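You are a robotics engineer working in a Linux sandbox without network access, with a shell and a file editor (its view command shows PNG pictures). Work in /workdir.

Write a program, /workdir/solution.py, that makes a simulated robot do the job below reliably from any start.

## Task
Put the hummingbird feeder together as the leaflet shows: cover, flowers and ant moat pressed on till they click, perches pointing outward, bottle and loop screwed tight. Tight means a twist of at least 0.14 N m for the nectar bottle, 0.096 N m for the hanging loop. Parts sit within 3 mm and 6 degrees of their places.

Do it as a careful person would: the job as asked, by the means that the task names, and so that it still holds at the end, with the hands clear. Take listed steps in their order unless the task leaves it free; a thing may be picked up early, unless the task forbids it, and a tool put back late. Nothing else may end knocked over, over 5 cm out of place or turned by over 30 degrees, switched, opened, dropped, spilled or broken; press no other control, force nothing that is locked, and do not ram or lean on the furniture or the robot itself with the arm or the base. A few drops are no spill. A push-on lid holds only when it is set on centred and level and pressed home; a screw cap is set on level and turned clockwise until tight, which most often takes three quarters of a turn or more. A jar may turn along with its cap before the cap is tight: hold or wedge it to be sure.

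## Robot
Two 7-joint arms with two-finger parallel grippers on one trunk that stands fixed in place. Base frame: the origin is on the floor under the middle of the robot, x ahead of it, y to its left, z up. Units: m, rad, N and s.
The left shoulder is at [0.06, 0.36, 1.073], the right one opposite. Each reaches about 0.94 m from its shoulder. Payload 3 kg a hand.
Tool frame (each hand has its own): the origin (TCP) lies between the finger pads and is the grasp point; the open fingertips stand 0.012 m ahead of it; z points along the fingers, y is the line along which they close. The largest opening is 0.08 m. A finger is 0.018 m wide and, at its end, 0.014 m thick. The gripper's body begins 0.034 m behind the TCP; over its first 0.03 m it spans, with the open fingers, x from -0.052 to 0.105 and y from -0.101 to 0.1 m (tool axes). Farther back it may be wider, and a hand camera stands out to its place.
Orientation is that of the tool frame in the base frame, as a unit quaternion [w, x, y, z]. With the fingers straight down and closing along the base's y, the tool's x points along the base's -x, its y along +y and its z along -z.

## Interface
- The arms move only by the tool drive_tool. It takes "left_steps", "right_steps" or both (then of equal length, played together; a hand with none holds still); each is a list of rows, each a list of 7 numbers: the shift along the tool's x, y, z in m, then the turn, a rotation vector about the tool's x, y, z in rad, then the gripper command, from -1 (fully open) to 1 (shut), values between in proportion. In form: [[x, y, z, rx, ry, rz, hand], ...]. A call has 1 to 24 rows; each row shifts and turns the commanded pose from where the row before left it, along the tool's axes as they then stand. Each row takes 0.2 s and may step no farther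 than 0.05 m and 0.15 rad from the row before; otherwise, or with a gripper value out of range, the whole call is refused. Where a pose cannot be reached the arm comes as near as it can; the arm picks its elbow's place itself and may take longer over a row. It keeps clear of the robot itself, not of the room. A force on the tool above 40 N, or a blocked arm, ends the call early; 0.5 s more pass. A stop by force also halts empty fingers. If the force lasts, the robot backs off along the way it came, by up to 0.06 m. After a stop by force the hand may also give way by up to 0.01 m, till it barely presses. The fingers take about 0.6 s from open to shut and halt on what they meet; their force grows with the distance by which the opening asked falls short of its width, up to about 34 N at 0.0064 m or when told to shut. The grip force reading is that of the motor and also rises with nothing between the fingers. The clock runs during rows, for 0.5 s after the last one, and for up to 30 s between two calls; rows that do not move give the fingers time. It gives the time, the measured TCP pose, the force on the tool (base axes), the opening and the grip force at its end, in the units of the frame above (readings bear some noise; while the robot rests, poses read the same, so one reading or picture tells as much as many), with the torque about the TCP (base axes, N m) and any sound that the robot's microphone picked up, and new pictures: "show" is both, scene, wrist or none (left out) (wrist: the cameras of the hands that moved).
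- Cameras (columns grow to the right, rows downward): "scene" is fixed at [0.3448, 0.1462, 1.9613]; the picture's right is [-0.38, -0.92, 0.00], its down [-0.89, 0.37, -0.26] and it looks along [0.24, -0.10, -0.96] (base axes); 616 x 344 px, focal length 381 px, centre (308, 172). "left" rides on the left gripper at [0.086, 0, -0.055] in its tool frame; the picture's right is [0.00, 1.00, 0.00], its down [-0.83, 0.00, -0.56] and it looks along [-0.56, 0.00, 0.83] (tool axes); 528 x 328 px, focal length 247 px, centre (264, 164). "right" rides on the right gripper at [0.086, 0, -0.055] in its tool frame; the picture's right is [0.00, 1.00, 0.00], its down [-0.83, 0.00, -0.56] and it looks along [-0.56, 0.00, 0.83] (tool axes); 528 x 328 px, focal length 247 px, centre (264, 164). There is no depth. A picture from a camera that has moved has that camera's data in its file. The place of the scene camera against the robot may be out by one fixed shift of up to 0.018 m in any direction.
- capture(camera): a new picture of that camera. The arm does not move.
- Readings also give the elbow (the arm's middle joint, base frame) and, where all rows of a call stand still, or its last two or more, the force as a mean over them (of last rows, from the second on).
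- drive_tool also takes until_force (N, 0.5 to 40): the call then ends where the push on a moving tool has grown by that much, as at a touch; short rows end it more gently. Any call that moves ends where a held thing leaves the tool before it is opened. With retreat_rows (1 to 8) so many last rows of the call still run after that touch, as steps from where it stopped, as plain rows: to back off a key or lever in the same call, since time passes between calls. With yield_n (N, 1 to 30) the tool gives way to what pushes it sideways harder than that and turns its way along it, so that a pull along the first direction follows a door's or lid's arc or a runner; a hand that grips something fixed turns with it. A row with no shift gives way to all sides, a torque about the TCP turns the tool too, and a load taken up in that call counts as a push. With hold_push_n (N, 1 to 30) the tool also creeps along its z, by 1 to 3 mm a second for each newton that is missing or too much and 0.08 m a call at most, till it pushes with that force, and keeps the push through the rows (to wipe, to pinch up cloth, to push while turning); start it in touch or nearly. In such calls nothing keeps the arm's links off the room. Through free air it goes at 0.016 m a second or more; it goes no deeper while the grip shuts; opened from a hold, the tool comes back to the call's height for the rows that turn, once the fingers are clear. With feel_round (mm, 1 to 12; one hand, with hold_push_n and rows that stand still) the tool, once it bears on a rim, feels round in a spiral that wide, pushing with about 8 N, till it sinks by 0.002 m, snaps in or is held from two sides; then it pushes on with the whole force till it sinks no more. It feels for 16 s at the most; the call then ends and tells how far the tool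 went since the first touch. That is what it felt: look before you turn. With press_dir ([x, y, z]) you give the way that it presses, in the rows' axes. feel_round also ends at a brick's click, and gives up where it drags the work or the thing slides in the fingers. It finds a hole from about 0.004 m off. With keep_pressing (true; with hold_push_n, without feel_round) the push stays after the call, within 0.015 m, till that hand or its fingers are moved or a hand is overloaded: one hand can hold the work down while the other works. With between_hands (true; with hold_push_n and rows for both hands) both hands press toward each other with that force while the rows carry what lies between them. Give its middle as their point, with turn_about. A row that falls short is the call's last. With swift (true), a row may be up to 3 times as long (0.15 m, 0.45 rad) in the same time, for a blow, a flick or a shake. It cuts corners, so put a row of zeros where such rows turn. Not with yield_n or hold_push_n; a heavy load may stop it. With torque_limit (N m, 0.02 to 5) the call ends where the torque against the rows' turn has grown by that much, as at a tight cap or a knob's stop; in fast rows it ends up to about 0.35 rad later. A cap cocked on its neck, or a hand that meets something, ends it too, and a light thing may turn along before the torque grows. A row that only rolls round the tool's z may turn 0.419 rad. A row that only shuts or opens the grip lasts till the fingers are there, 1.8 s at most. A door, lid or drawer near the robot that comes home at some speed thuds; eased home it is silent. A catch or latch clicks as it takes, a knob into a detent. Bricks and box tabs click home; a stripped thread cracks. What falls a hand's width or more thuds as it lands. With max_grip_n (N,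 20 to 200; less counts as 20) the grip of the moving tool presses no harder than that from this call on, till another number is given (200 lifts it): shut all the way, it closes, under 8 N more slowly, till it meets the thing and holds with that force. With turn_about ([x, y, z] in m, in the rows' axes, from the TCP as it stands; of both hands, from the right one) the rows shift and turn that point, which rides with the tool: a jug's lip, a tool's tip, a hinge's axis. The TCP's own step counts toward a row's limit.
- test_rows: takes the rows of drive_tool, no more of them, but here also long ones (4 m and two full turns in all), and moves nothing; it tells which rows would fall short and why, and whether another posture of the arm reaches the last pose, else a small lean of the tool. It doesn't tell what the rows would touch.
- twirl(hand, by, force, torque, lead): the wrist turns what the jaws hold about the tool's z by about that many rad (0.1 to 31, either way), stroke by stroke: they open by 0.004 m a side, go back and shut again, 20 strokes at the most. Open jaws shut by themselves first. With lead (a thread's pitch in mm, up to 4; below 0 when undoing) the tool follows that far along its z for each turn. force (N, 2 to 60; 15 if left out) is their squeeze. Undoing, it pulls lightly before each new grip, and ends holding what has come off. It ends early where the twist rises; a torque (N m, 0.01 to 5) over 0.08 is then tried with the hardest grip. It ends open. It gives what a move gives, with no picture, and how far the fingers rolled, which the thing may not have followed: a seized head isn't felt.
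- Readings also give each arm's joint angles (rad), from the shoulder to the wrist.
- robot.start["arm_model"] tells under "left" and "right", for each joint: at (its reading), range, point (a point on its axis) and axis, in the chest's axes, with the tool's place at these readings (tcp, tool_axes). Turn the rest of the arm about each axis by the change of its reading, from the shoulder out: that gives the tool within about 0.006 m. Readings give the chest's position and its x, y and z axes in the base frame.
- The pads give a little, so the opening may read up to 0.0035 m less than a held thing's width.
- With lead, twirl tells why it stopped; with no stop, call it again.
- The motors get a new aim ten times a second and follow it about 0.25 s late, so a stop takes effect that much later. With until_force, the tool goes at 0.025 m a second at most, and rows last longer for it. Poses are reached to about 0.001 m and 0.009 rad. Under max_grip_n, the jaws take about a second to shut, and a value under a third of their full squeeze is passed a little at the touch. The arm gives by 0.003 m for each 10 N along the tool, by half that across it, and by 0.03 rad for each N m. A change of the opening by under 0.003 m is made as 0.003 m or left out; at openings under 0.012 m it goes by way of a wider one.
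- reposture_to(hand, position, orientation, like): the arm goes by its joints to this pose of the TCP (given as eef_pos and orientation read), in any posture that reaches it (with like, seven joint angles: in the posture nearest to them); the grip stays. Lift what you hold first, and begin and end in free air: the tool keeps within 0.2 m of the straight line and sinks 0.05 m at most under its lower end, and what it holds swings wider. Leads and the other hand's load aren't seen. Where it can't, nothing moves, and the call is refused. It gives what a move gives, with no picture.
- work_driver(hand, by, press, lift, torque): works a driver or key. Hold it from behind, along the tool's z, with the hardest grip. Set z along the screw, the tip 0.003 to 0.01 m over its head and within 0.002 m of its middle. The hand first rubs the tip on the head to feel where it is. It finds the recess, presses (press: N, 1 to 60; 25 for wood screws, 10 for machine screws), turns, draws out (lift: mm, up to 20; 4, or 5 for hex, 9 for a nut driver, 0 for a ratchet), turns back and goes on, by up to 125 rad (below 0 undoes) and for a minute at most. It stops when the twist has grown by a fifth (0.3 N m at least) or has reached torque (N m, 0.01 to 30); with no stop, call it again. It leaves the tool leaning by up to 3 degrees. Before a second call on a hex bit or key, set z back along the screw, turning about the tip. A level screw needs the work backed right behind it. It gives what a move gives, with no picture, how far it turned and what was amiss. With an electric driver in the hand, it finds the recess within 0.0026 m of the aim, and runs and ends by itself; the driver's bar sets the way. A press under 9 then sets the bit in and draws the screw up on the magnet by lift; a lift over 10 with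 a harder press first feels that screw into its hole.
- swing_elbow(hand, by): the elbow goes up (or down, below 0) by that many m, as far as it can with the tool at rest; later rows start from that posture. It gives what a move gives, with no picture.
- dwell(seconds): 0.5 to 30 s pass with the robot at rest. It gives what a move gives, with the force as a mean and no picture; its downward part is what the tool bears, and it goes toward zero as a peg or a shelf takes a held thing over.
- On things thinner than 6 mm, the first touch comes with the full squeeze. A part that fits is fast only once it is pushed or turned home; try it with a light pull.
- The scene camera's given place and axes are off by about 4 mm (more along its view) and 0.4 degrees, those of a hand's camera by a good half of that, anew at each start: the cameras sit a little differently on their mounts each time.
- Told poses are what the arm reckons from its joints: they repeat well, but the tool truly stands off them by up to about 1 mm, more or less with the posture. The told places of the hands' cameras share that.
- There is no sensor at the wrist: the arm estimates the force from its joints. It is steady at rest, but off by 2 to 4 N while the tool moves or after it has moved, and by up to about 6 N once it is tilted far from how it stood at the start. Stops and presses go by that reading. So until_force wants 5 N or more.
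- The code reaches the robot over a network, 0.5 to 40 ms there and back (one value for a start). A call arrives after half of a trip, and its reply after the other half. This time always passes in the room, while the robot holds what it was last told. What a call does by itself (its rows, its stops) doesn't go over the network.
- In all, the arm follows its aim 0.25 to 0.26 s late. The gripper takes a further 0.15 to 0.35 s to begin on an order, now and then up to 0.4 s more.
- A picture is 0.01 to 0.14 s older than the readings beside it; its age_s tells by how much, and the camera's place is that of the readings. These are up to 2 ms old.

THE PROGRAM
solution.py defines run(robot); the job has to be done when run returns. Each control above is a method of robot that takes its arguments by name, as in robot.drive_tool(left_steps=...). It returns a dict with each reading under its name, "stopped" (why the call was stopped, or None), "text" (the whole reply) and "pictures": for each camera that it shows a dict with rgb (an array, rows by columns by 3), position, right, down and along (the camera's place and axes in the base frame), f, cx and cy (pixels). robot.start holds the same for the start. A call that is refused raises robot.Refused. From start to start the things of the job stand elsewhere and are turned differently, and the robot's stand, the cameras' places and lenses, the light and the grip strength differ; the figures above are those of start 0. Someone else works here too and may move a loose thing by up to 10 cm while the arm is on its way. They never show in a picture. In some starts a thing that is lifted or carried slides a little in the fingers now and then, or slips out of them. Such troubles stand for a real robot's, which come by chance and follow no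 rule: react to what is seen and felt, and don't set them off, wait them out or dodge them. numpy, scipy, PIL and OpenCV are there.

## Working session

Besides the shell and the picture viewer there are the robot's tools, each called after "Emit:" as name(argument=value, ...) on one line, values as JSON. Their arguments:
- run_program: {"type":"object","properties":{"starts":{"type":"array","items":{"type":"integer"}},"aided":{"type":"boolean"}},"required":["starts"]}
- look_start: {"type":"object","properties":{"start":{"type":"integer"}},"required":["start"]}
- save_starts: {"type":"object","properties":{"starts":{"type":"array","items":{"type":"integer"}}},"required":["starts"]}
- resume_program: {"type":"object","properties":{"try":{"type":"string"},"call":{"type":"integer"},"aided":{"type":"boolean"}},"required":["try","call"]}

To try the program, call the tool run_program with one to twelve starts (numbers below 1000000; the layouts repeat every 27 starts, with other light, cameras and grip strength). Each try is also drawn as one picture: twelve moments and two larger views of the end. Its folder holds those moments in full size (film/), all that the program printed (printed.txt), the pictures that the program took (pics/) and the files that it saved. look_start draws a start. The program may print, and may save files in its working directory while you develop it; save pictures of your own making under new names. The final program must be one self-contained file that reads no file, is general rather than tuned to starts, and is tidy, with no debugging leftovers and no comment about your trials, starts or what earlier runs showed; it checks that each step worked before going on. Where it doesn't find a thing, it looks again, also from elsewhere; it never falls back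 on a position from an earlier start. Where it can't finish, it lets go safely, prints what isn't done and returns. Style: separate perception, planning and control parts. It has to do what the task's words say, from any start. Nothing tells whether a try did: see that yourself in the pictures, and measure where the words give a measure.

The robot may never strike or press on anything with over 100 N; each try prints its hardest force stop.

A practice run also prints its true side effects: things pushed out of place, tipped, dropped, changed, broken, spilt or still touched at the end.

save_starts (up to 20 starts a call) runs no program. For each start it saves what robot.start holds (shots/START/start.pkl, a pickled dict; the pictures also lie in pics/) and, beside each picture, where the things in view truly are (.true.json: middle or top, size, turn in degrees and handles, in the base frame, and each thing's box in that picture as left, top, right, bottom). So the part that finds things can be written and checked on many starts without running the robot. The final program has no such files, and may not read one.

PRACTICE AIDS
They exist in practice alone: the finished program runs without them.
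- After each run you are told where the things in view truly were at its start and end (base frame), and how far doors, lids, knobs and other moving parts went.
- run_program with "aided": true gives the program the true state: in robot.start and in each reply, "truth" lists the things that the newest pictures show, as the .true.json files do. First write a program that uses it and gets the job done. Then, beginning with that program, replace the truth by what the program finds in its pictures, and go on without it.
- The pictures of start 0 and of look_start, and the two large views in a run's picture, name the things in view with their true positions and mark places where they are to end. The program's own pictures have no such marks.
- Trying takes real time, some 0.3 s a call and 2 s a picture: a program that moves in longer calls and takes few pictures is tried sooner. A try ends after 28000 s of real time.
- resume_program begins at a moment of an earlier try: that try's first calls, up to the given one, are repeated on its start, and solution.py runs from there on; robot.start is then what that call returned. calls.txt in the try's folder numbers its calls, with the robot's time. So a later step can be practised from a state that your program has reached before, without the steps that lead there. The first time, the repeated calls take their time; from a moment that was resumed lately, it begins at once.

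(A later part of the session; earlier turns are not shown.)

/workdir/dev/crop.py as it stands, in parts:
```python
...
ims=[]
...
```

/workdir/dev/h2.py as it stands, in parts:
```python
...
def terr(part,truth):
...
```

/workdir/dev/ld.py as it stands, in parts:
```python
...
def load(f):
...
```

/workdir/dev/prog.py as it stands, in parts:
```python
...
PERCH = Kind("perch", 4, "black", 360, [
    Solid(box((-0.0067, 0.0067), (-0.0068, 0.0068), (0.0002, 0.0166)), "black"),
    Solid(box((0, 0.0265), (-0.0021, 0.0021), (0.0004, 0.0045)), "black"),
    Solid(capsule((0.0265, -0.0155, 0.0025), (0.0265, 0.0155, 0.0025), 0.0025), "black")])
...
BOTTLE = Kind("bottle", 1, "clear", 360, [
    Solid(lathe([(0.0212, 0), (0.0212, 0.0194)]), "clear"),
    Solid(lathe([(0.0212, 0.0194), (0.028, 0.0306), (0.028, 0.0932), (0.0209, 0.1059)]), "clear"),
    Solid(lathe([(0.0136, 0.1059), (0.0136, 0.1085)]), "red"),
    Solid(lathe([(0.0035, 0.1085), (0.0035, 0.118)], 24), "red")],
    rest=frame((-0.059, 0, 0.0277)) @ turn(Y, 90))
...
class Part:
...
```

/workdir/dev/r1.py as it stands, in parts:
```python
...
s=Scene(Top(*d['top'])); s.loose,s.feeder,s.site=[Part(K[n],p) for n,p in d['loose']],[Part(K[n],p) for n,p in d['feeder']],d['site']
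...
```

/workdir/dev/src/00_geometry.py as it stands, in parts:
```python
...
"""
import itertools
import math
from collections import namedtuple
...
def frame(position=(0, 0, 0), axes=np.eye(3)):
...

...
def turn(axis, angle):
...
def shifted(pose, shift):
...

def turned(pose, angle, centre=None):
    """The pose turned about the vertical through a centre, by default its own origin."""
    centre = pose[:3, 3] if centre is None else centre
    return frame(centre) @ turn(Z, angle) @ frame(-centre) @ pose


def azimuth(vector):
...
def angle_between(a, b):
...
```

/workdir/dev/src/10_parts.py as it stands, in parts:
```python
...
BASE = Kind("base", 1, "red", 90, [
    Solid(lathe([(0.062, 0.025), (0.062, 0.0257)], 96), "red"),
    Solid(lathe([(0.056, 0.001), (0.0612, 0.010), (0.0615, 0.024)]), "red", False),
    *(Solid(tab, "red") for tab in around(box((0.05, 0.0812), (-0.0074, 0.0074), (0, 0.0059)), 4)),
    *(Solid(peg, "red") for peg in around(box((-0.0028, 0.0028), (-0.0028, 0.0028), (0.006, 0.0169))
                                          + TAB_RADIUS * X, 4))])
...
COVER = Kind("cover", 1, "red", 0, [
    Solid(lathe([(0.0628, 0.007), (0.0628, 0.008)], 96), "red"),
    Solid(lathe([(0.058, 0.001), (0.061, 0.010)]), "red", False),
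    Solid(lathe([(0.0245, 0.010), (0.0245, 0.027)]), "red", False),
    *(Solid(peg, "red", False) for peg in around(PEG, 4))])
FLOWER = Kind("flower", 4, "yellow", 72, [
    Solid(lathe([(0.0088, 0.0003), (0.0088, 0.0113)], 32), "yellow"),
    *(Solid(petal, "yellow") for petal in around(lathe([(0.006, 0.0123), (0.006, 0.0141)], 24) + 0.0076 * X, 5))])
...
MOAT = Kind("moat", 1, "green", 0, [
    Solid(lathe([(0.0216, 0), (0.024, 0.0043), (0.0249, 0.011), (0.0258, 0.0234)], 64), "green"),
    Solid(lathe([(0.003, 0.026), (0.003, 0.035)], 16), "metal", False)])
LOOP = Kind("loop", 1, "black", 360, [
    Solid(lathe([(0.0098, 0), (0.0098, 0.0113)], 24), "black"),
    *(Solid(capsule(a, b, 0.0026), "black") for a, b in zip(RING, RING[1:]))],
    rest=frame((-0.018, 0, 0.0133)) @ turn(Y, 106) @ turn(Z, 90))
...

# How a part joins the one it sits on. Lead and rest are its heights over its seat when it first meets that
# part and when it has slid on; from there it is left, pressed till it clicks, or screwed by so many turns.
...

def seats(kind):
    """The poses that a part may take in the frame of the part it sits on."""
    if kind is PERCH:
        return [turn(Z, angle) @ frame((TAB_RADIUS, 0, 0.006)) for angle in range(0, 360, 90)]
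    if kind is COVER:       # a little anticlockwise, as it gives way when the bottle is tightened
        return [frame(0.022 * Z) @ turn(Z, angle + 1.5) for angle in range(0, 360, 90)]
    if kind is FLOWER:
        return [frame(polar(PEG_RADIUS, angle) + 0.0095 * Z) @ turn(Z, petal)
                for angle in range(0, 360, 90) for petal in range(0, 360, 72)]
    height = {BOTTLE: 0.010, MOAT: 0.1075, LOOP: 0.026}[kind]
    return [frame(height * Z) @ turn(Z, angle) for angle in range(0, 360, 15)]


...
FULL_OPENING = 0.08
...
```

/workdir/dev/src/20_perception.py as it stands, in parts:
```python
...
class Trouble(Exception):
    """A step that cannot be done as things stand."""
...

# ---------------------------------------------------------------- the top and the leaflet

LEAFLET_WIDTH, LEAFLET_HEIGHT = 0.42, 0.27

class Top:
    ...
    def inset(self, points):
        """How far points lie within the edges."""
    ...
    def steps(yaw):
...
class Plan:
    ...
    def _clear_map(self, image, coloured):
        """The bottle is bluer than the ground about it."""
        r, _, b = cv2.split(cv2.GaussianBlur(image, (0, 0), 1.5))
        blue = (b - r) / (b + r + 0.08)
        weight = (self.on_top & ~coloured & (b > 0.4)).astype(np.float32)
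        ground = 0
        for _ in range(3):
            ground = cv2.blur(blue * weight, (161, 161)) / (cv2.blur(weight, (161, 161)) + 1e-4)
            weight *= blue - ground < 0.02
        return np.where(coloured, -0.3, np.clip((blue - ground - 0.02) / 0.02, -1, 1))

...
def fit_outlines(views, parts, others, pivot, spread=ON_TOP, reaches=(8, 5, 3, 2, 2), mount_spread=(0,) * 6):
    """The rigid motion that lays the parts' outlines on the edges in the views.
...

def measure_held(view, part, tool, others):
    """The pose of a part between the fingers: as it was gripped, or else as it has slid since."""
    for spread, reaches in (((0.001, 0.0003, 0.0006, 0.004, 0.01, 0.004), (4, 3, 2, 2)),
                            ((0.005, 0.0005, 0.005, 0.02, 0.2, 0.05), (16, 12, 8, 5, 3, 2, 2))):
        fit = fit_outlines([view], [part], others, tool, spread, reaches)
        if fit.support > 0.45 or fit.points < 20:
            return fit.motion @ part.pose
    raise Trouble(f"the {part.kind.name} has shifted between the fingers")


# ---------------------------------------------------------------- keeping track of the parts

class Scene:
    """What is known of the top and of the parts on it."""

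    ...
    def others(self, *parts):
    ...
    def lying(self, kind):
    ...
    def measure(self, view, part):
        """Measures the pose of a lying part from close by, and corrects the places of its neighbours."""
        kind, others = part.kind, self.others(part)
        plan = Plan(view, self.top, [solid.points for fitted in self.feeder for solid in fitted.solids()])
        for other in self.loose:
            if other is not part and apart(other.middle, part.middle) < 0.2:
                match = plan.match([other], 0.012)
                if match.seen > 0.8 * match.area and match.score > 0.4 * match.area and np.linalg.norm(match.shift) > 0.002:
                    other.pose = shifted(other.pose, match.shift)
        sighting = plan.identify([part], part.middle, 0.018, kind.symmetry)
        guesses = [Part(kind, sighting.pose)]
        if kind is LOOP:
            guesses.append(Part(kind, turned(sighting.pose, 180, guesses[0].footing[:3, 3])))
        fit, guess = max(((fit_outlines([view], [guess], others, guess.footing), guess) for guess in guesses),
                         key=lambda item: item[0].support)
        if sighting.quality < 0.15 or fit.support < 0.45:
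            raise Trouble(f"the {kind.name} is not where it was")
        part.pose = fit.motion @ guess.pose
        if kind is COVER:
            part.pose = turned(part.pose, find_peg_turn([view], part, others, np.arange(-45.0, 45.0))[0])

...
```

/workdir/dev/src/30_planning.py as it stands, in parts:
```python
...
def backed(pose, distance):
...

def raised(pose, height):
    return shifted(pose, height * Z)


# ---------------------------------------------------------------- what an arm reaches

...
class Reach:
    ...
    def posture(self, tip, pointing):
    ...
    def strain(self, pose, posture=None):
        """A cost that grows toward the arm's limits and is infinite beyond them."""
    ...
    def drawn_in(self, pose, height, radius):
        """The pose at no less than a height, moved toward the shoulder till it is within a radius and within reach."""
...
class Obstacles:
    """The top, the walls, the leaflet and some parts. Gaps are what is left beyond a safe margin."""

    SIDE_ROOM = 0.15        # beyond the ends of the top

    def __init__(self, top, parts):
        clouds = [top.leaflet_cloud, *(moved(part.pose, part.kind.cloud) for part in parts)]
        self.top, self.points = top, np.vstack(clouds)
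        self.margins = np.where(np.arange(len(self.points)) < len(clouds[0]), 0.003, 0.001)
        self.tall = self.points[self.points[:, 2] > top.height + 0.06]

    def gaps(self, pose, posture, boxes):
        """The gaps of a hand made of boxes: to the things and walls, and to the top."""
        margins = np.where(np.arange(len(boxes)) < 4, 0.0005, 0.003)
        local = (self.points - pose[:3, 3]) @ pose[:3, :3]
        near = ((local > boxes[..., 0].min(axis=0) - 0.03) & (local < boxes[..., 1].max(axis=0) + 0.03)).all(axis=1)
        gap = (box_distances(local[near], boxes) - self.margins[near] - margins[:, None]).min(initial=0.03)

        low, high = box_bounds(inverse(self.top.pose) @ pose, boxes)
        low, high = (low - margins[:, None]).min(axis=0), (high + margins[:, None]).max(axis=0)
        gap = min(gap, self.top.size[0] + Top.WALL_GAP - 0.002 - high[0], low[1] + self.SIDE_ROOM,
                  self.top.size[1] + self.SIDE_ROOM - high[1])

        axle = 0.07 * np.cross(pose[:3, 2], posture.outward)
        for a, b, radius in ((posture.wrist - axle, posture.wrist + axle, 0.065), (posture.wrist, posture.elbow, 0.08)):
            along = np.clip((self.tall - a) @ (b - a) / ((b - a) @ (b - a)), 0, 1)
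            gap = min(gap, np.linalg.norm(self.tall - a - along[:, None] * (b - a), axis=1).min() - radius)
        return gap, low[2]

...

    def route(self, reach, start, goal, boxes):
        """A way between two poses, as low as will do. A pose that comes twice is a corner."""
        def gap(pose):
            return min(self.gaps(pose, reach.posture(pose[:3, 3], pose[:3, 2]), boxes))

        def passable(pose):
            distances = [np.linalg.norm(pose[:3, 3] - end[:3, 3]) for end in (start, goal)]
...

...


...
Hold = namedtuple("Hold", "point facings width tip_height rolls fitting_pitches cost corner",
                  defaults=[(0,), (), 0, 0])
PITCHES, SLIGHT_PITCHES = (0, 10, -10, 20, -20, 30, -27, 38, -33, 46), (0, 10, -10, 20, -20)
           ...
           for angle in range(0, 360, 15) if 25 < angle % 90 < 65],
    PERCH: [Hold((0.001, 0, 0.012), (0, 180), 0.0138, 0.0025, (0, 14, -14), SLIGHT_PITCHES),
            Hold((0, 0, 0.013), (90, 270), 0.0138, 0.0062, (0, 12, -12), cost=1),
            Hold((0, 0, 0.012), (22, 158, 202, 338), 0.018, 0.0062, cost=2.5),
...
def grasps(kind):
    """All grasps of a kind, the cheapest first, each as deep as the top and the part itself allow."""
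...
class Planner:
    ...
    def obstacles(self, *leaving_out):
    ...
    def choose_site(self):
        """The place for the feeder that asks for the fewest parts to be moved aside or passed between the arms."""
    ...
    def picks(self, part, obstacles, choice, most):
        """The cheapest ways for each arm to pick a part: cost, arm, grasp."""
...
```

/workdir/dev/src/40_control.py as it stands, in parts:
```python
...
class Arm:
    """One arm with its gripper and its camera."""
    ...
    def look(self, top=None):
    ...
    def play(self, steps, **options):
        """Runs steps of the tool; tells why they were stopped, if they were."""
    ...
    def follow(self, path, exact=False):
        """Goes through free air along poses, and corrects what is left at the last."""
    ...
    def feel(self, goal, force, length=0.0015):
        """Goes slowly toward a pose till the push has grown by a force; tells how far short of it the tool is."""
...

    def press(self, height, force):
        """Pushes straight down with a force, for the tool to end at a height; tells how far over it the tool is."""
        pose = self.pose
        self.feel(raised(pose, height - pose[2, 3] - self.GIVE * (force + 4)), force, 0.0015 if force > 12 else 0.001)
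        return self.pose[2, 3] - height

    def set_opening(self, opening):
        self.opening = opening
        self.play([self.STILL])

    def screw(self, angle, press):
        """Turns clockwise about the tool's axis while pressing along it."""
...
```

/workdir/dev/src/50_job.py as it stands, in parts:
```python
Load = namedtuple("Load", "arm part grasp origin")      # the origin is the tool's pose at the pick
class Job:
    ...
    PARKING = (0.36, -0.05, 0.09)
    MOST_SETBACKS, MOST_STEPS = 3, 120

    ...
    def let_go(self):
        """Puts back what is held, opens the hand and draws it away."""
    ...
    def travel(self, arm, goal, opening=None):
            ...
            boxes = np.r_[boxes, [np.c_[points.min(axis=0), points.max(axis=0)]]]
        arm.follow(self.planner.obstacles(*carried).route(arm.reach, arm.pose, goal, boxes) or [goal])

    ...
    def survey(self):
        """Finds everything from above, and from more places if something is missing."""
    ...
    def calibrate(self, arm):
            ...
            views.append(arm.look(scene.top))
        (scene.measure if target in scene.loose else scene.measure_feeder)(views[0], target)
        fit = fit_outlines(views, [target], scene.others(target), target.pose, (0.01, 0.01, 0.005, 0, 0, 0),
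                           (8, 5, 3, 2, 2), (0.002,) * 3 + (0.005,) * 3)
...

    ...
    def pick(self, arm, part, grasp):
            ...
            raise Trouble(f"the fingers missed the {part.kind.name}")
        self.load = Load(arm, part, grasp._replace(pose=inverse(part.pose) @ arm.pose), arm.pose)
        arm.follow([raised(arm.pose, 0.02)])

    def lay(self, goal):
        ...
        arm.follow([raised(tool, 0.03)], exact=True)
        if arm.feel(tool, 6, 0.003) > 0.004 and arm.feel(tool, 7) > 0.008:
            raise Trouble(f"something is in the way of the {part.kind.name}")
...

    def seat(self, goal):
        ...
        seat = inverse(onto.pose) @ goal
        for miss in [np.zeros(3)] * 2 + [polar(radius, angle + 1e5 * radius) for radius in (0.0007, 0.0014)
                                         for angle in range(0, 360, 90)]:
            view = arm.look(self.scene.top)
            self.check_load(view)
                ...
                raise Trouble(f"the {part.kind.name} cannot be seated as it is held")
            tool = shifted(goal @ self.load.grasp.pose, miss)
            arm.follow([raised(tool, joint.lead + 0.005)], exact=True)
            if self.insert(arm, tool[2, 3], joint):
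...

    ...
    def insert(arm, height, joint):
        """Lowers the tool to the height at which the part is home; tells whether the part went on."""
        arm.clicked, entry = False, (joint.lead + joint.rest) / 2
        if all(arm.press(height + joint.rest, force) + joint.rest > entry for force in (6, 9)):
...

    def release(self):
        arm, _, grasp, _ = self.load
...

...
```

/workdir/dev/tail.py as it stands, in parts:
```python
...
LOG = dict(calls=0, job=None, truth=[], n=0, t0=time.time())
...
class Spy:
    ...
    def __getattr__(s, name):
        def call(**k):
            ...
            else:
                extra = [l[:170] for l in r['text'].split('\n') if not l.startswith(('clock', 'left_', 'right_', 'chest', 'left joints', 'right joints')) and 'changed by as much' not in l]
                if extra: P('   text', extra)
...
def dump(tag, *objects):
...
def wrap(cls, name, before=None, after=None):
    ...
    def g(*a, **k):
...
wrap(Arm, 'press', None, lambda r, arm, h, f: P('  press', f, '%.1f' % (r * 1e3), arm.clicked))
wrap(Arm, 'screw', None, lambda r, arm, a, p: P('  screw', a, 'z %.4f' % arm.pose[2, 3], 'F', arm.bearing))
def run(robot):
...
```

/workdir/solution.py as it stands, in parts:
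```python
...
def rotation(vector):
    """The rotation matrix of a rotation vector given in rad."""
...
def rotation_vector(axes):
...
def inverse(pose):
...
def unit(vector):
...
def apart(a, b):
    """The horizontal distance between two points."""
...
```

View /workdir/dev/scene0.png

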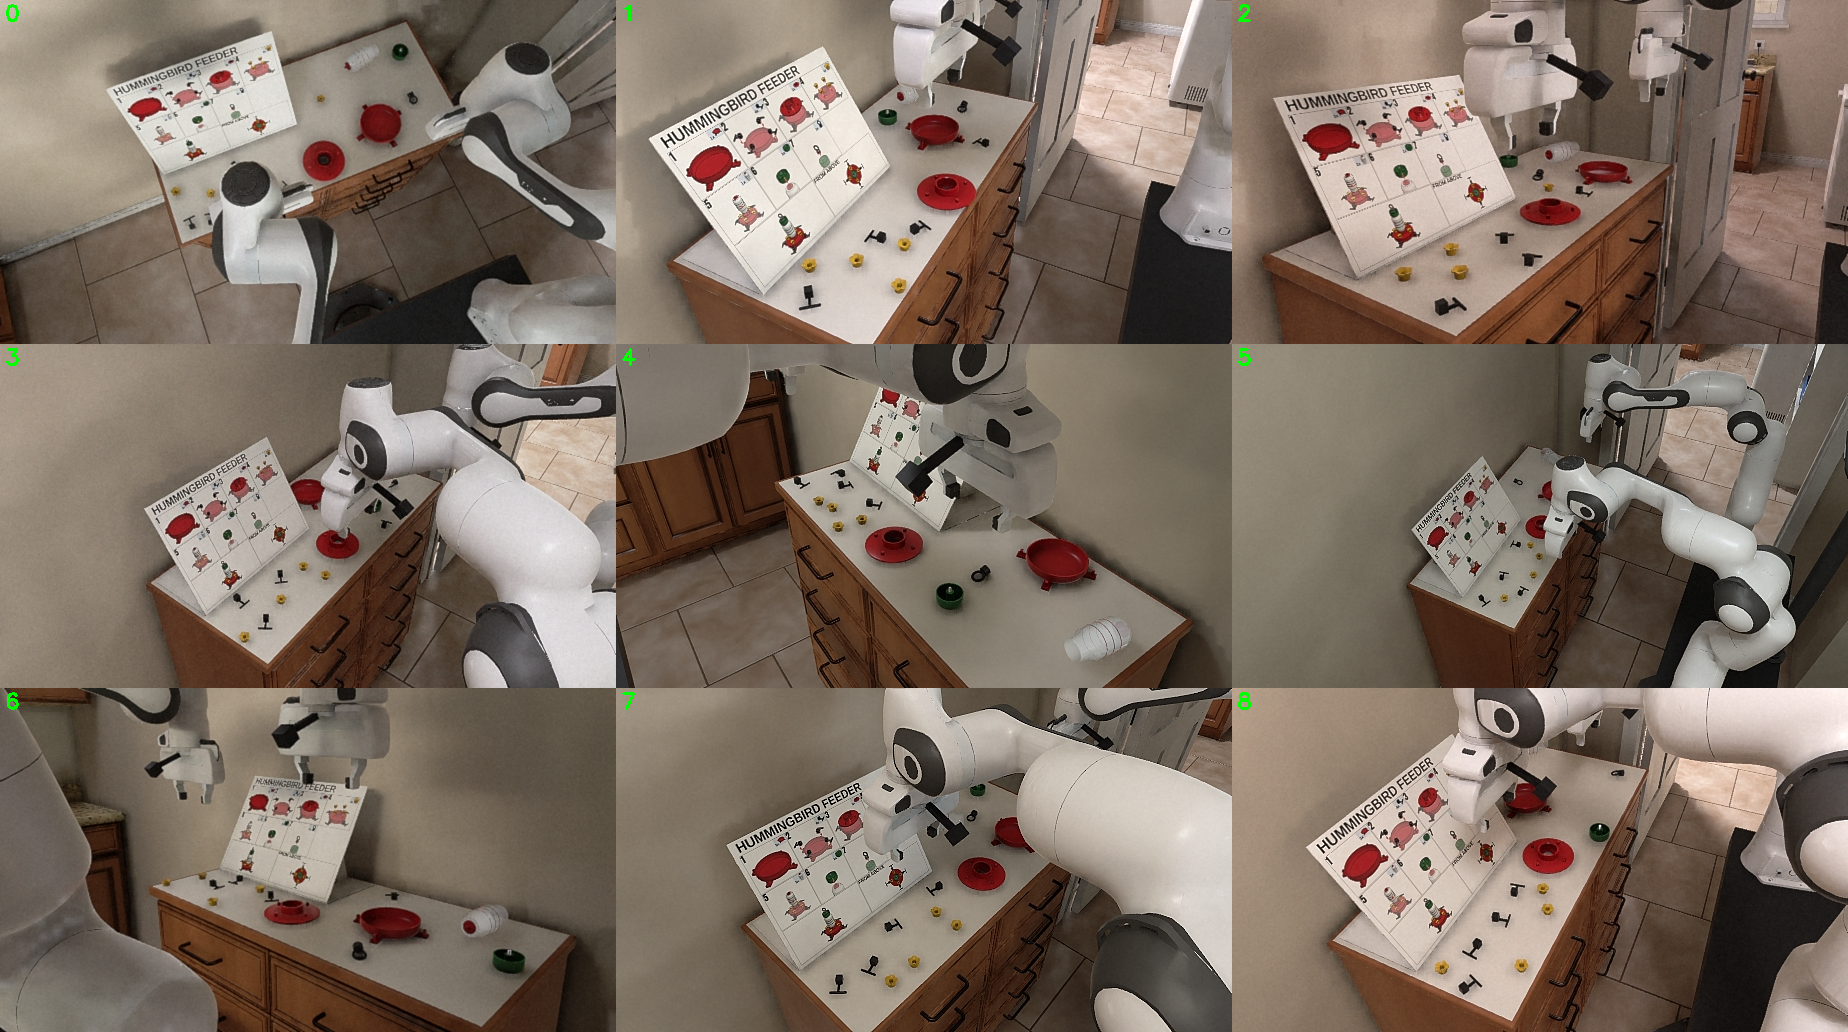

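```bash
cd /workdir/dev; cat > ed.py <<'EOF'
def sub(path, old, new, count=1):
    path='/workdir/dev/'+path; s=open(path).read()
    assert s.count(old)>=1, ('missing', path, old[:60])
    assert count!=1 or s.count(old)==1, ('ambiguous', path, old[:60])
    open(path,'w').write(s.replace(old,new))
def between(path, start, end, new):
    """replace from start up to (not including) end"""
    path='/workdir/dev/'+path; s=open(path).read()
    assert s.count(start)==1, ('start', s.count(start), start[:60]); i=s.index(start); j=s.index(end,i+len(start)) if end else len(s)
    open(path,'w').write(s[:i]+new+s[j:])
EOF
cp -r src src_bak1; python - <<'EOF'
from ed import *
P,L,C,J='src/20_perception.py','src/30_planning.py','src/40_control.py','src/50_job.py'
sub('src/00_geometry.py','import itertools\n','import contextlib\nimport itertools\n')
between(P,'def measure_held(','\n\n# ------','''def measure_held(view, part, tool, others):
    """The pose of a part between the fingers: about as it was gripped, or else as it has slid down since."""
    pivot = frame(tool[:3, 3]) @ turn(Z, azimuth(tool[:3, 0]))
    fit = fit_outlines([view], [part], others, pivot, (0.0007, 0.0005, 0.0005, 0.004, 0.01, 0.04), (5, 3, 2, 2))
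    if fit.support < 0.5:
        for slide in (0.003, 0.007, 0.011):
            slid = fit_outlines([view], [Part(part.kind, raised(part.pose, -slide))], others, pivot,
                                (0.001, 0.0005, 0.002, 0.004, 0.06, 0.04), (8, 5, 3, 2, 2))
            if slid.support > max(fit.support + 0.1, 0.55):
                fit = slid._replace(motion=slid.motion @ frame(-slide * Z))
    if fit.support < 0.25 and fit.points > 70:
        raise Trouble(f"the {part.kind.name} has shifted between the fingers")
    return fit.motion @ part.pose if fit.support > 0.4 else part.pose
''')
sub(P,'if sighting.quality < 0.15 or fit.support < 0.45:','if sighting.quality < 0.15 or fit.support < (0.3 if kind is BOTTLE else 0.45):')
# helpers move to the geometry
sub(L,'''def raised(pose, height):
    return shifted(pose, height * Z)


''','')
sub('src/00_geometry.py','def turned(','''def raised(pose, height):
    return shifted(pose, height * Z)


def turned(''')
sub(L,'''    SIDE_ROOM = 0.15        # beyond the ends of the top
''','''    RIGHT_ROOM, LEFT_ROOM = 0.15, 0.45      # beyond the ends of the top
''')
sub(L,'''low[1] + self.SIDE_ROOM,
                  self.top.size[1] + self.SIDE_ROOM - high[1])''','''low[1] + self.RIGHT_ROOM,
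                  self.top.size[1] + self.LEFT_ROOM - high[1])''')
between(L,'    def route(','\n\n# ------','''    def route(self, reach, start, goal, boxes, laden=False):
        """A way between two poses, as low as will do, and over the top if the hand is laden."""
        def gap(pose):
            return min(self.gaps(pose, reach.posture(pose[:3, 3], pose[:3, 2]), boxes))

        def passable(pose, room):
            distances = [np.linalg.norm(pose[:3, 3] - end[:3, 3]) for end in (start, goal)]
            needed = min(room, *(end_gap + 5 * room * distance for end_gap, distance in zip(end_gaps, distances)))
            return (min(distances) < 0.04 or reach.strain(pose) < math.inf) and gap(pose) > needed - 0.002

        end_gaps = gap(start), gap(goal)
        least_inset = min(0.035, *(self.top.inset(end[:3, 3]) - 0.005 for end in (start, goal)))
        level = max(start[2, 3], goal[2, 3])
        ways = [[]] + [[reach.drawn_in(end, level + rise, radius) for end in (start, goal)] for radius, rise in sorted(
            itertools.product((1, 0.75, 0.67, 0.6, 0.5), (0, 0.03, 0.07, 0.12, 0.18, 0.25)), key=lambda way: way[1] - 0.25 * way[0])]
        for room, over_top in [(0.02, True), (0.01, True)] * laden + [(0.02, False), (0.002, False)]:
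            for corners in ways:
                path = []
                for a, b in itertools.pairwise([start, *corners, goal]):
                    if not np.allclose(a, b, atol=1e-4):
                        path += reach.between(a, b) + [b]       # a pose that comes twice keeps the corner from being cut
                if all(self.top.inset(pose[:3, 3]) > least_inset for pose in path if over_top) and all(
                        passable(pose, room) for pose in path):
                    return path[:-1]
        raise Trouble("there is no clear way for the arm")
''')
sub(L,'''    PERCH: [Hold((0.001, 0, 0.012), (0, 180), 0.0138, 0.0025, (0, 14, -14), SLIGHT_PITCHES),
''','''    PERCH: [Hold((0.001, 0, 0.012), (0,), 0.0138, 0.0025, (0, 14, -14), SLIGHT_PITCHES),
            Hold((0.001, 0, 0.012), (180,), 0.0138, 0.0025, (0, 14, -14), SLIGHT_PITCHES, cost=0.3),
''')
between(C,'    def press(','    def set_opening','''    def press(self, height, force):
        """Pushes straight down with a force, for the tool to end at a height; tells how far over it the tool is."""
        pose = self.pose
        self.feel(raised(pose, height - pose[2, 3] - self.GIVE * (force + 4)), force, 0.001)
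        return self.pose[2, 3] - height

    def search(self):
        """Feels round in a spiral, pressing down, till a part that bears on a rim sinks in."""
        self.play([self.STILL] * 2, hold_push_n=10, feel_round=3, press_dir=[float(x) for x in -self.pose[2, :3]])

''')
sub(J,'MOST_SETBACKS, MOST_STEPS = 3, 120','MOST_SETBACKS, MOST_STEPS = 14, 150')
sub(J,'arm.pose, goal, boxes) or [goal])','arm.pose, goal, boxes, bool(carried)) or [goal])')
sub(J,'''        (scene.measure if target in scene.loose else scene.measure_feeder)(views[0], target)
''','''        with contextlib.suppress(Trouble):      # a camera that is far off its told place fits only all views together
            (scene.measure if target in scene.loose else scene.measure_feeder)(views[0], target)
''')
sub(J,'arm.feel(tool, 7) > 0.008:','arm.feel(tool, 7) > 0.014:')
between(J,'        for miss in [np.zeros(3)]','            view = arm.look','        for _ in range(3):\n')
sub(J,'tool = shifted(goal @ self.load.grasp.pose, miss)','tool = goal @ self.load.grasp.pose')
between(J,'        arm.clicked, entry = False','    def release','''        arm.clicked, entry = False, (joint.lead - joint.rest) / 2
        if all(arm.press(height + joint.rest, force) > entry for force in (6, 9)):
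            arm.search()
            if arm.pose[2, 3] - height - joint.rest > entry and not arm.clicked:
                return False
        if not joint.clicks:
            return any(arm.press(height + joint.rest, force) < limit for force, limit in ((9, 0.0015), (16, entry)))
        for force in (14, 21, 28, 34):
            if not arm.clicked:
                arm.press(height, force)
        return arm.clicked

''')
sub('tail.py',"and 'changed by as much' not in l]","and 'changed by as much' not in l and not l.startswith('stops so far')]")
sub('tail.py',"wrap(Arm, 'screw'","wrap(Arm, 'search', None, lambda r, arm: P('  search', 'z %.4f' % arm.pose[2, 3], arm.clicked))\nwrap(Arm, 'screw'")
EOF
python build.py; OMP_NUM_THREADS=1 python r1.py | cut -c1-150; cat > h3.py <<'EOF'
from h2 import *
for run in sys.argv[1:]:
    prev=None
    for f in sorted(glob.glob(f'/workdir/runs/{run}*/d*_held.pkl')):
        (sc,v,p,tool),truth=load(f); n=int(f[-13:-9])
        if prev and 0<n-prev[0]<10 and prev[1] is p.kind: prev=(n,p.kind); continue
        prev=(n,p.kind); e0,t=terr(p,truth)
        try: q=Part(p.kind,measure_held(v,p,tool,sc.others(p))); r=((q.middle-p.middle)*1e3).round(1),terr(q,truth)[0].round(1) if t else '','t%.0f'%angle_between(q.pose[:3,2],Z)
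        except Trouble as e: r=(e,)
        print(f.split('/')[-2][-6:],n,p.kind.name[:4],e0.round(1) if t else '',*r)
EOF
OMP_NUM_THREADS=1 python h3.py 026 | awk '{printf "%s\n",$0}' | grep -E "flow|cove|start4|start2"
```

```text
[[ 0.766  0.268  0.884]
 [ 0.774 -0.16   0.884]
 [ 0.928 -0.157  1.154]
 [ 0.921  0.271  1.154]]
left [([0.03, 0.276], 0.0, -5), ([0.03, 0.316], 0.0, -4), ([0.03, 0.316], 0.0, 19), ([0.03, 0.276], 0.0, 27), ([0.03, 0.336], 0.0, 14), ([0.03, 0.356]
right [([0.03, 0.276], 0.0, 5), ([0.03, 0.316], 0.0, 4), ([0.03, 0.316], 0.0, -19), ([0.03, 0.276], 0.0, -27), ([0.03, 0.336], 0.0, -14), ([0.03, 0.35
start1 309 cove [0.  0.7 1.7] [-0.2  0.1  0.4] [-0.2  0.8  2. ] t1
start1 332 flow [-2.1 -1.4  1.5] [-0.5  1.1  0.1] [-2.6 -0.2  1.6] t0
start1 355 flow [-1.7 -0.4  1.6] [-0.2  0.5  0.1] [-2.   0.1  1.7] t0
start1 375 flow [0.1 0.1 1.7] [0.  0.6 0.3] [0.1 0.6 2. ] t0
start2 150 perc [-0.8 -0.2 -0.9] [-0.   0.   0.1] [-0.8 -0.2 -0.8] t0
start2 172 perc [-1.3  0.3  0.2] [ 1.4 -0.5 -8.5] [-0.1 -0.2 -8.3] t4
start2 223 perc [-1.8  0.1 -0.5] [ 1.5 -0.6 -9.2] [-0.5 -0.5 -9.8] t4
start2 244 perc [ 0.4 -1.6 -0.9] [-0.1 -0.1  0.4] [ 0.3 -1.7 -0.5] t1
start2 265 perc [-1.   1.3 -1.1] [ 0.7 -1.3 -0.1] [-0.2 -0.  -1.2] t0
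start2 287 cove [ 0.7  0.8 -1.9] [-0.1 -1.2  0.5] [ 0.6 -0.5 -1.4] t0
start2 312 flow [-0.4  0.4 -1. ] [ 0.3 -0.7 -0.4] [-0.1 -0.3 -1.4] t0
start2 334 flow [-0.4  1.6 -1.7] [-0.7 -1.3  0.1] [-1.1  0.3 -1.6] t0
start2 355 flow [-0.  -0.2 -1.2] [ 0.5 -1.2  0. ] [ 0.5 -1.4 -1.2] t0
start2 377 flow [ 0.1 -1.4 -0.7] [-0.1 -0.  -0.1] [ 0.1 -1.4 -0.8] t0
start2 435 bott [-0.9  0.6 -2.6] [ 0.4 -0.1  1. ] [-0.5  0.6 -1.5] t1
start2 539 moat [-0.2  1.6 -1. ] [ 1.4 -1.1 -0.1] [ 1.3  0.4 -1.1] t0
start2 581 loop [-0.  -1.1 -1.1] [1.1 0.2 0. ] [ 1.  -0.8 -1. ] t0
start3 206 cove [ 0.2 -1.1 -0.2] [-0.4 -0.3  0.3] [-0.1 -1.4  0.1] t1
start3 228 flow [-0.1 -0.  -0.9] [0.2 0.9 0.2] [ 0.1  0.9 -0.7] t0
start3 250 flow [-0.3 -0.3 -1. ] [ 0.3 -0.8 -0.1] [-0.  -1.1 -1.1] t0
start3 272 flow [ 1.3 -0.2 -0.9] [-1.2 -1.1 -0.1] [ 0.2 -1.3 -1. ] t0
start4 91 perc [-1.6 -0.9  2.7] [ 0.8  0.1 -0.9] [-0.8 -0.8  1.8] t0
start4 113 perc [-0.1 -1.7  2.9] [ 0.1 -1.8 -2.8] [-0.1 -3.3  0.1] t4
start4 148 perc [-0.9 -2.8  2.7] [-0.1  0.5 -0.4] [-1.1 -2.4  2.4] t1
start4 170 perc [ 0.  -0.5  3. ] [0.4 0.1 0.3] [ 0.4 -0.4  3.3] t1
start4 206 perc [-0.5  0.4  2.9] [ 1.3 -0.6  0.3] [ 0.7 -0.2  3.2] t0
start4 228 cove [ 0.9 -0.6  9.9] [-0.   0.7 -6.4] [0.9 0.  3.5] t1
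start4 252 flow [-0.1  1.1  3.6] [ 1.  -0.1  0.1] [0.9 1.1 3.7] t1
start4 272 flow [-0.4  1.5  2.8] [ 0.9 -0.1  0.7] [0.5 1.3 3.5] t0
start4 294 flow [0.6 0.2 3.5] [ 1.1 -1.4 -0. ] [ 1.7 -1.2  3.5] t0
start4 316 flow [-0.4 -1.5  3.6] [ 1.6 -0.3 -0. ] [ 1.3 -1.8  3.6] t0
start4 379 bott [-0.1  0.8  2.4] [-0.  -0.5  0.3] [-0.1  0.4  2.7] t1
start4 491 bott [-0.6  1.4  2.2] [-0.  -0.7  0.2] [-0.7  0.7  2.3] t1
```

```bash
cd /workdir/dev; OMP_NUM_THREADS=1 python crop.py 026_start2:172:held 026_start2:223:held 026_start4:113:held 026_start2:188:held 026_start1:228:held 026_start2:265:held 026_start4:148:held 026_start3:81:held
```

```text
(no output)
```

View /workdir/dev/a.png

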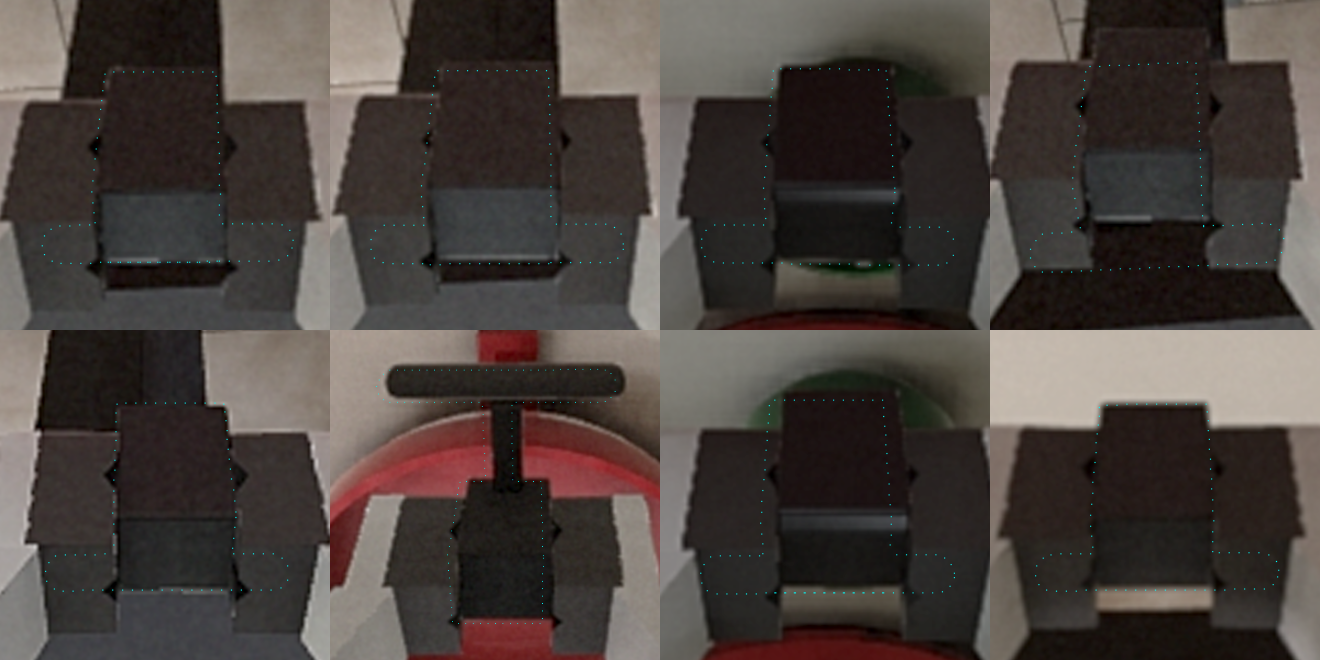

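```bash
cd /workdir/dev; python - <<'EOF'
from ed import *
P,L,C,J='src/20_perception.py','src/30_planning.py','src/40_control.py','src/50_job.py'
sub(P,'''    if fit.support < 0.5:
        for slide''','''    if fit.support < 0.5 and fit.points > 70:
        for slide''')
sub(P,'''    if fit.support < 0.25 and fit.points > 70:
        raise Trouble(f"the {part.kind.name} has shifted between the fingers")
''','''        if fit.support < 0.25:
            raise Trouble(f"the {part.kind.name} has shifted between the fingers")
''')
between('src/10_parts.py','# How a part joins','\n\ndef seats','''# How a part joins the one it sits on. Lead, entry and rest are its heights over its seat when it first meets that
# part, when it has surely found its way, and when it has slid on. From there it is left, or pressed till it
# clicks, or screwed by so many turns under a press.
Joint = namedtuple("Joint", "onto lead entry rest clicks turns press", defaults=[False, 0, 0])
JOINTS = {PERCH: Joint(BASE, 0.0116, 0.009, 0),
          COVER: Joint(BASE, 0.008, 0.005, 0.002, clicks=True),
          FLOWER: Joint(COVER, 0.0075, 0.0045, 0.0015, clicks=True),
          BOTTLE: Joint(COVER, 0.0172, 0.0126, 0.008, turns=2, press=22),
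          MOAT: Joint(BOTTLE, 0.0105, 0.006, 0.0013, clicks=True),
          LOOP: Joint(MOAT, 0.0085, 0.0058, 0.003, turns=3, press=16)}
''')
between(J,'        arm.clicked, entry =','        for force in (14, 21','''        arm.clicked, rest = False, height + joint.rest
        if all(arm.press(rest, force) > joint.entry - joint.rest for force in (6, 9)):
            arm.search()
            if arm.pose[2, 3] > height + joint.entry and not arm.clicked:
                return False
        if not joint.clicks:
            if arm.press(rest, 9) > 0.0015:
                arm.press(rest, 16)
            return True
''')
sub(J,'raised(tool, joint.lead + 0.005)','raised(tool, joint.lead + 0.008)')
sub(J,'''        self.load = Load(arm, part, grasp._replace(pose=inverse(part.pose) @ arm.pose), arm.pose)
''','''        miss = inverse(tool) @ arm.pose     # of this, the pads take out what lies across them
        held = grasp.pose @ frame(miss[:3, 3] * (X + Z), rotation(rotation_vector(miss[:3, :3]) * Y))
        self.load = Load(arm, part, grasp._replace(pose=held), arm.pose)
''')
EOF
cat > x3.py <<'EOF'


# ---- drop experiment: how parts come to rest, and pictures of them
_carry = Job.carry_out
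def run(robot):
    job = LOG['job'] = Job(Spy(robot)); job.survey(); job.scene.site = job.planner.choose_site(); scene, pl = job.scene, job.planner
    rng = np.random.default_rng(int(abs(robot.start['left_eef_pos'][0]) * 1e5))
    def things(): return [t for t in robot.capture(camera='scene')['truth']]
    for part in [p for k in (BOTTLE, MOAT, LOOP, FLOWER, PERCH, COVER) for p in scene.lying(k)]:
        try:
            ob = pl.obstacles(part); picks = pl.picks(part, ob, [g for g in grasps(part.kind) if g.fits], 3)
            if not picks: continue
            _, reach, grasp = picks[0]; arm = job.arms[reach.side]
            job.travel(arm, backed(part.pose @ grasp.pose, 0.075), grasp.opening); scene.measure(arm.look(scene.top), part); job.pick(arm, part, grasp)
            h = rng.uniform(0.02, 0.07); arm.follow([raised(arm.pose, h)])
            way = unit((scene.top.pose[:3, 3] + scene.top.pose[:3, :2] @ (0.15, 0.4) - arm.pose[:3, 3]) * (0.2, 1, 0))
            p0 = arm.pose; lean = rng.uniform(-25, 0) if part.kind in (BOTTLE, LOOP) else 0
            arm.follow([shifted(p0, -way * 0.05)]); rows = arm.steps([shifted(p0, way * 0.06)], 0.03); arm.opening = grasp.opening; arm.play(rows); job.load = None
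            arm.play([Arm.STILL] * 4); v = arm.look(scene.top); c = part.middle
            T = [t for t in LOG['truth'] if part.kind.name in t['name']]
            t = min(T, key=lambda t: apart(t['centre'], c)) if T else None
            P('DROP', part.kind.name, 'h %.3f' % (h + 0.02), t and (t['centre'], t['tilt'], t['yaw'], 'moved %.3f' % apart(t['centre'], c)))
            if t:
                part.pose = shifted(part.pose, (np.array(t['centre']) - c) * (1, 1, 0)); dump('drop', scene, v, part)
            job.travel(arm, raised(arm.pose, 0.03))
        except Trouble as e:
            P('skip', e); job.let_go()
    views = []
    for arm in job.arms.values():
        for station in job.STATIONS + job.MORE_STATIONS:
            job.travel(arm, arm.reach.station(*station), FULL_OPENING); views.append(arm.look(scene.top)); LOG.setdefault('all', []).extend(LOG['truth'])
    LOG['truth'] = LOG['all']; dump('stock', scene, *views)
EOF
cat tail.py x3.py > x3full.py; python build.py x3full.py; python -c "import ast;ast.parse(open('/workdir/solution.py').read())"; python - <<'EOF'
import json,glob
f=glob.glob('/workdir/shots/3/pics/*scene.true.json')[0]; print(json.load(open(f))['things'][:3])
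EOF
```

```text
[{'name': 'feeder base', 'centre': [0.882, -0.287, 0.898], 'size': [0.163, 0.163, 0.026], 'yaw': 146.0, 'tilt': 0, 'foot_top_z': [0.885, 0.911], 'box': [290, 135, 326, 166]}, {'name': 'feeder perch', 'centre': [0.602, -0.306, 0.893], 'size': [0.036, 0.036, 0.017], 'yaw': -78.0, 'tilt': 0, 'foot_top_z': [0.885, 0.902], 'box': [381, 176, 392, 185]}, {'name': 'feeder perch', 'centre': [0.71, 0.06, 0.893], 'size': [0.036, 0.036, 0.017], 'yaw': 136.0, 'tilt': 0, 'foot_top_z': [0.885, 0.902], 'box': [275, 226, 288, 240]}]
```

Emit:
run_program(starts=[1,2,3,4], aided=true)

```text
start 1: the program ran to its end; ended at 260 s after 200 calls; force stops 0; side effects: none; picture: runs/029_start1/film.png
truly, at the start (base frame, m): feeder base middle [0.696, -0.23, 0.898], turned -90.0 degrees; feeder perch middle [0.571, -0.241, 0.893], turned -18.0 degrees; feeder perch middle [0.65, 0.343, 0.893], turned 131.0 degrees; feeder perch middle [0.568, 0.109, 0.893], turned -112.0 degrees; feeder perch middle [0.628, 0.168, 0.893], turned 3.0 degrees; feeder cover middle [0.567, -0.02, 0.898], turned 53.0 degrees; feeder flower middle [0.693, 0.286, 0.892], turned -80.0 degrees; feeder flower middle [0.569, 0.166, 0.892], turned -71.0 degrees; feeder flower middle [0.529, 0.257, 0.892], turned 42.0 degrees; feeder flower middle [0.625, 0.239, 0.892], turned -175.0 degrees; nectar bottle middle [0.838, -0.381, 0.913], turned -109.0 degrees; ant moat middle [0.838, -0.238, 0.902], turned -53.0 degrees; hanging loop middle [0.684, -0.387, 0.893], turned -174.0 degrees; gift tag drawer middle [0.658, -0.293, 0.754], slid to 0.0 (shut 0.0, open 0.28); feeder leaflet middle [0.82, 0.16, 1.018], turned -90.0 degrees
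truly, at the end (base frame, m): 
truly, parts that move: gift tag drawer slides from 0 (shut) to 280 (open) mm: 0 at the start, 0 to 0 on the way, 0 at the end; streamer drawer slides from 0 (shut) to 280 (open) mm: 0 at the start, 0 to 0 on the way, 0 at the end; ribbon drawer slides from 0 (shut) to 280 (open) mm: 0 at the start, 0 to 0 on the way, 0 at the end; balloon drawer slides from 0 (shut) to 280 (open) mm: 0 at the start, 0 to 0 on the way, 0 at the end

start 2: the program ran to its end; ended at 263 s after 205 calls; force stops 0; side effects: none; picture: runs/029_start2/film.png
truly, at the start (base frame, m): feeder base middle [0.678, -0.264, 0.898], turned 173.0 degrees; feeder perch middle [0.662, -0.122, 0.893], turned -172.0 degrees; feeder perch middle [0.59, 0.217, 0.893], turned -69.0 degrees; feeder perch middle [0.61, 0.391, 0.893], turned -110.0 degrees; feeder perch middle [0.675, 0.173, 0.893], turned -57.0 degrees; feeder cover middle [0.665, 0.025, 0.898], turned -64.0 degrees; feeder flower middle [0.723, 0.366, 0.892], turned 63.0 degrees; feeder flower middle [0.742, -0.099, 0.892], turned 135.0 degrees; feeder flower middle [0.718, 0.266, 0.892], turned 50.0 degrees; feeder flower middle [0.654, 0.317, 0.892], turned 1.0 degrees; nectar bottle middle [0.842, -0.334, 0.913], turned -104.0 degrees; ant moat middle [0.942, -0.218, 0.902], turned 96.0 degrees; hanging loop middle [0.809, -0.161, 0.893], turned -164.0 degrees; feeder leaflet middle [0.873, 0.199, 1.018], turned -90.0 degrees; ribbon drawer middle [0.708, 0.203, 0.754], slid to 0.0 (shut 0.0, open 0.28); gift tag drawer middle [0.708, -0.243, 0.754], slid to 0.0 (shut 0.0, open 0.28)
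truly, at the end (base frame, m): feeder base middle [0.678, -0.264, 0.898], turned 173.0 degrees; feeder perch middle [0.65, -0.137, 0.893], turned 163.0 degrees; feeder perch middle [0.583, 0.253, 0.893], turned -69.0 degrees; feeder perch middle [0.62, 0.397, 0.893], turned -117.0 degrees; feeder perch middle [0.668, 0.182, 0.893], turned -51.0 degrees; feeder cover middle [0.66, 0.033, 0.898], turned -65.0 degrees; feeder flower middle [0.722, 0.395, 0.892], turned 59.0 degrees; feeder flower middle [0.744, -0.101, 0.892], turned 137.0 degrees; feeder flower middle [0.676, 0.287, 0.892], turned 74.0 degrees; feeder flower middle [0.656, 0.311, 0.892], turned 4.0 degrees; nectar bottle middle [0.842, -0.334, 0.913], turned -104.0 degrees; ant moat middle [0.942, -0.218, 0.902], turned 96.0 degrees; hanging loop middle [0.813, -0.133, 0.893], turned -159.0 degrees; feeder leaflet middle [0.873, 0.201, 1.018], turned -90.0 degrees
truly, parts that move: ribbon drawer slides from 0 (shut) to 280 (open) mm: 0 at the start, 0 to 0 on the way, 0 at the end; gift tag drawer slides from 0 (shut) to 280 (open) mm: 0 at the start, 0 to 0 on the way, 0 at the end; streamer drawer slides from 0 (shut) to 280 (open) mm: 0 at the start, 0 to 0 on the way, 0 at the end; balloon drawer slides from 0 (shut) to 280 (open) mm: 0 at the start, 0 to 0 on the way, 0 at the end

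start 3: the program ran to its end; ended at 265 s after 215 calls; force stops 0; side effects: none; picture: runs/029_start3/film.png
truly, at the start (base frame, m): feeder base middle [0.882, -0.287, 0.898], turned 146.0 degrees; feeder perch middle [0.602, -0.306, 0.893], turned -78.0 degrees; feeder perch middle [0.71, 0.06, 0.893], turned 136.0 degrees; feeder perch middle [0.74, 0.185, 0.893], turned 179.0 degrees; feeder perch middle [0.642, 0.198, 0.893], turned 126.0 degrees; feeder cover middle [0.665, -0.143, 0.898], turned 87.0 degrees; feeder flower middle [0.685, -0.007, 0.892], turned -34.0 degrees; feeder flower middle [0.617, -0.016, 0.892], turned 168.0 degrees; feeder flower middle [0.657, 0.122, 0.892], turned 19.0 degrees; feeder flower middle [0.651, 0.263, 0.892], turned -79.0 degrees; nectar bottle middle [0.817, -0.488, 0.913], turned -95.0 degrees; ant moat middle [0.674, -0.356, 0.902], turned -149.0 degrees; hanging loop middle [0.691, -0.505, 0.893], turned 145.0 degrees
truly, at the end (base frame, m): feeder base middle [0.882, -0.287, 0.898], turned 146.0 degrees; feeder perch middle [0.598, -0.313, 0.893], turned -60.0 degrees; feeder perch middle [0.708, 0.08, 0.893], turned 136.0 degrees; feeder perch middle [0.739, 0.22, 0.893], turned -167.0 degrees; feeder perch middle [0.638, 0.206, 0.893], turned 129.0 degrees; feeder cover middle [0.656, -0.101, 0.898], turned 87.0 degrees; feeder flower middle [0.665, 0.043, 0.895], turned -78.0 degrees; feeder flower middle [0.628, 0.038, 0.892], turned 172.0 degrees; feeder flower middle [0.656, 0.13, 0.892], turned 19.0 degrees; feeder flower middle [0.65, 0.281, 0.892], turned -80.0 degrees; nectar bottle middle [0.813, -0.485, 0.913], turned 177.0 degrees; ant moat middle [0.675, -0.364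, 0.902], turned -158.0 degrees; hanging loop middle [0.691, -0.505, 0.893], turned 145.0 degrees; feeder leaflet middle [0.87, 0.06, 1.018], turned -90.0 degrees
truly, parts that move: gift tag drawer slides from 0 (shut) to 280 (open) mm: 0 at the start, 0 to 0 on the way, 0 at the end; streamer drawer slides from 0 (shut) to 280 (open) mm: 0 at the start, 0 to 0 on the way, 0 at the end; ribbon drawer slides from 0 (shut) to 280 (open) mm: 0 at the start, 0 to 0 on the way, 0 at the end; balloon drawer slides from 0 (shut) to 280 (open) mm: 0 at the start, 0 to 0 on the way, 0 at the end

start 4: the program ran to its end; ended at 216 s after 177 calls; force stops 0; side effects: none; picture: runs/029_start4/film.png
truly, at the start (base frame, m): feeder base middle [0.947, -0.182, 0.898], turned -153.0 degrees; feeder perch middle [0.762, 0.234, 0.893], turned -46.0 degrees; feeder perch middle [0.766, 0.423, 0.893], turned 102.0 degrees; feeder perch middle [0.748, 0.356, 0.893], turned -11.0 degrees; feeder perch middle [0.659, 0.435, 0.893], turned -70.0 degrees; feeder cover middle [0.715, 0.07, 0.898], turned -64.0 degrees; feeder flower middle [0.645, 0.195, 0.892], turned 130.0 degrees; feeder flower middle [0.702, 0.187, 0.892], turned -121.0 degrees; feeder flower middle [0.671, 0.275, 0.892], turned 170.0 degrees; feeder flower middle [0.657, 0.321, 0.892], turned 88.0 degrees; nectar bottle middle [0.837, -0.369, 0.913], turned 170.0 degrees; ant moat middle [0.707, -0.133, 0.902], turned -5.0 degrees; hanging loop middle [0.798, -0.116, 0.893], turned -90.0 degrees; feeder leaflet middle [0.92, 0.26, 1.018], turned -90.0 degrees
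truly, at the end (base frame, m): feeder base middle [0.947, -0.182, 0.898], turned -153.0 degrees; feeder perch middle [0.763, 0.247, 0.893], turned -46.0 degrees; feeder perch middle [0.766, 0.423, 0.893], turned 102.0 degrees; feeder perch middle [0.749, 0.362, 0.893], turned -10.0 degrees; feeder perch middle [0.66, 0.469, 0.893], turned -79.0 degrees; feeder cover middle [0.714, 0.082, 0.898], turned -64.0 degrees; feeder flower middle [0.644, 0.22, 0.892], turned 132.0 degrees; feeder flower middle [0.694, 0.169, 0.895], turned -92.0 degrees; feeder flower middle [0.697, 0.199, 0.892], turned 169.0 degrees; feeder flower middle [0.627, 0.334, 0.895], turned -65.0 degrees; nectar bottle middle [0.837, -0.369, 0.913], turned 170.0 degrees; ant moat middle [0.702, -0.132, 0.902], turned -5.0 degrees; hanging loop middle [0.798, -0.116, 0.893], turned -90.0 degrees
truly, parts that move: gift tag drawer slides from 0 (shut) to 280 (open) mm: 0 at the start, 0 to 0 on the way, 0 at the end; streamer drawer slides from 0 (shut) to 280 (open) mm: 0 at the start, 0 to 0 on the way, 0 at the end; ribbon drawer slides from 0 (shut) to 280 (open) mm: 0 at the start, 0 to 0 on the way, 0 at the end; balloon drawer slides from 0 (shut) to 280 (open) mm: 0 at the start, 0 to 0 on the way, 0 at the end
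```

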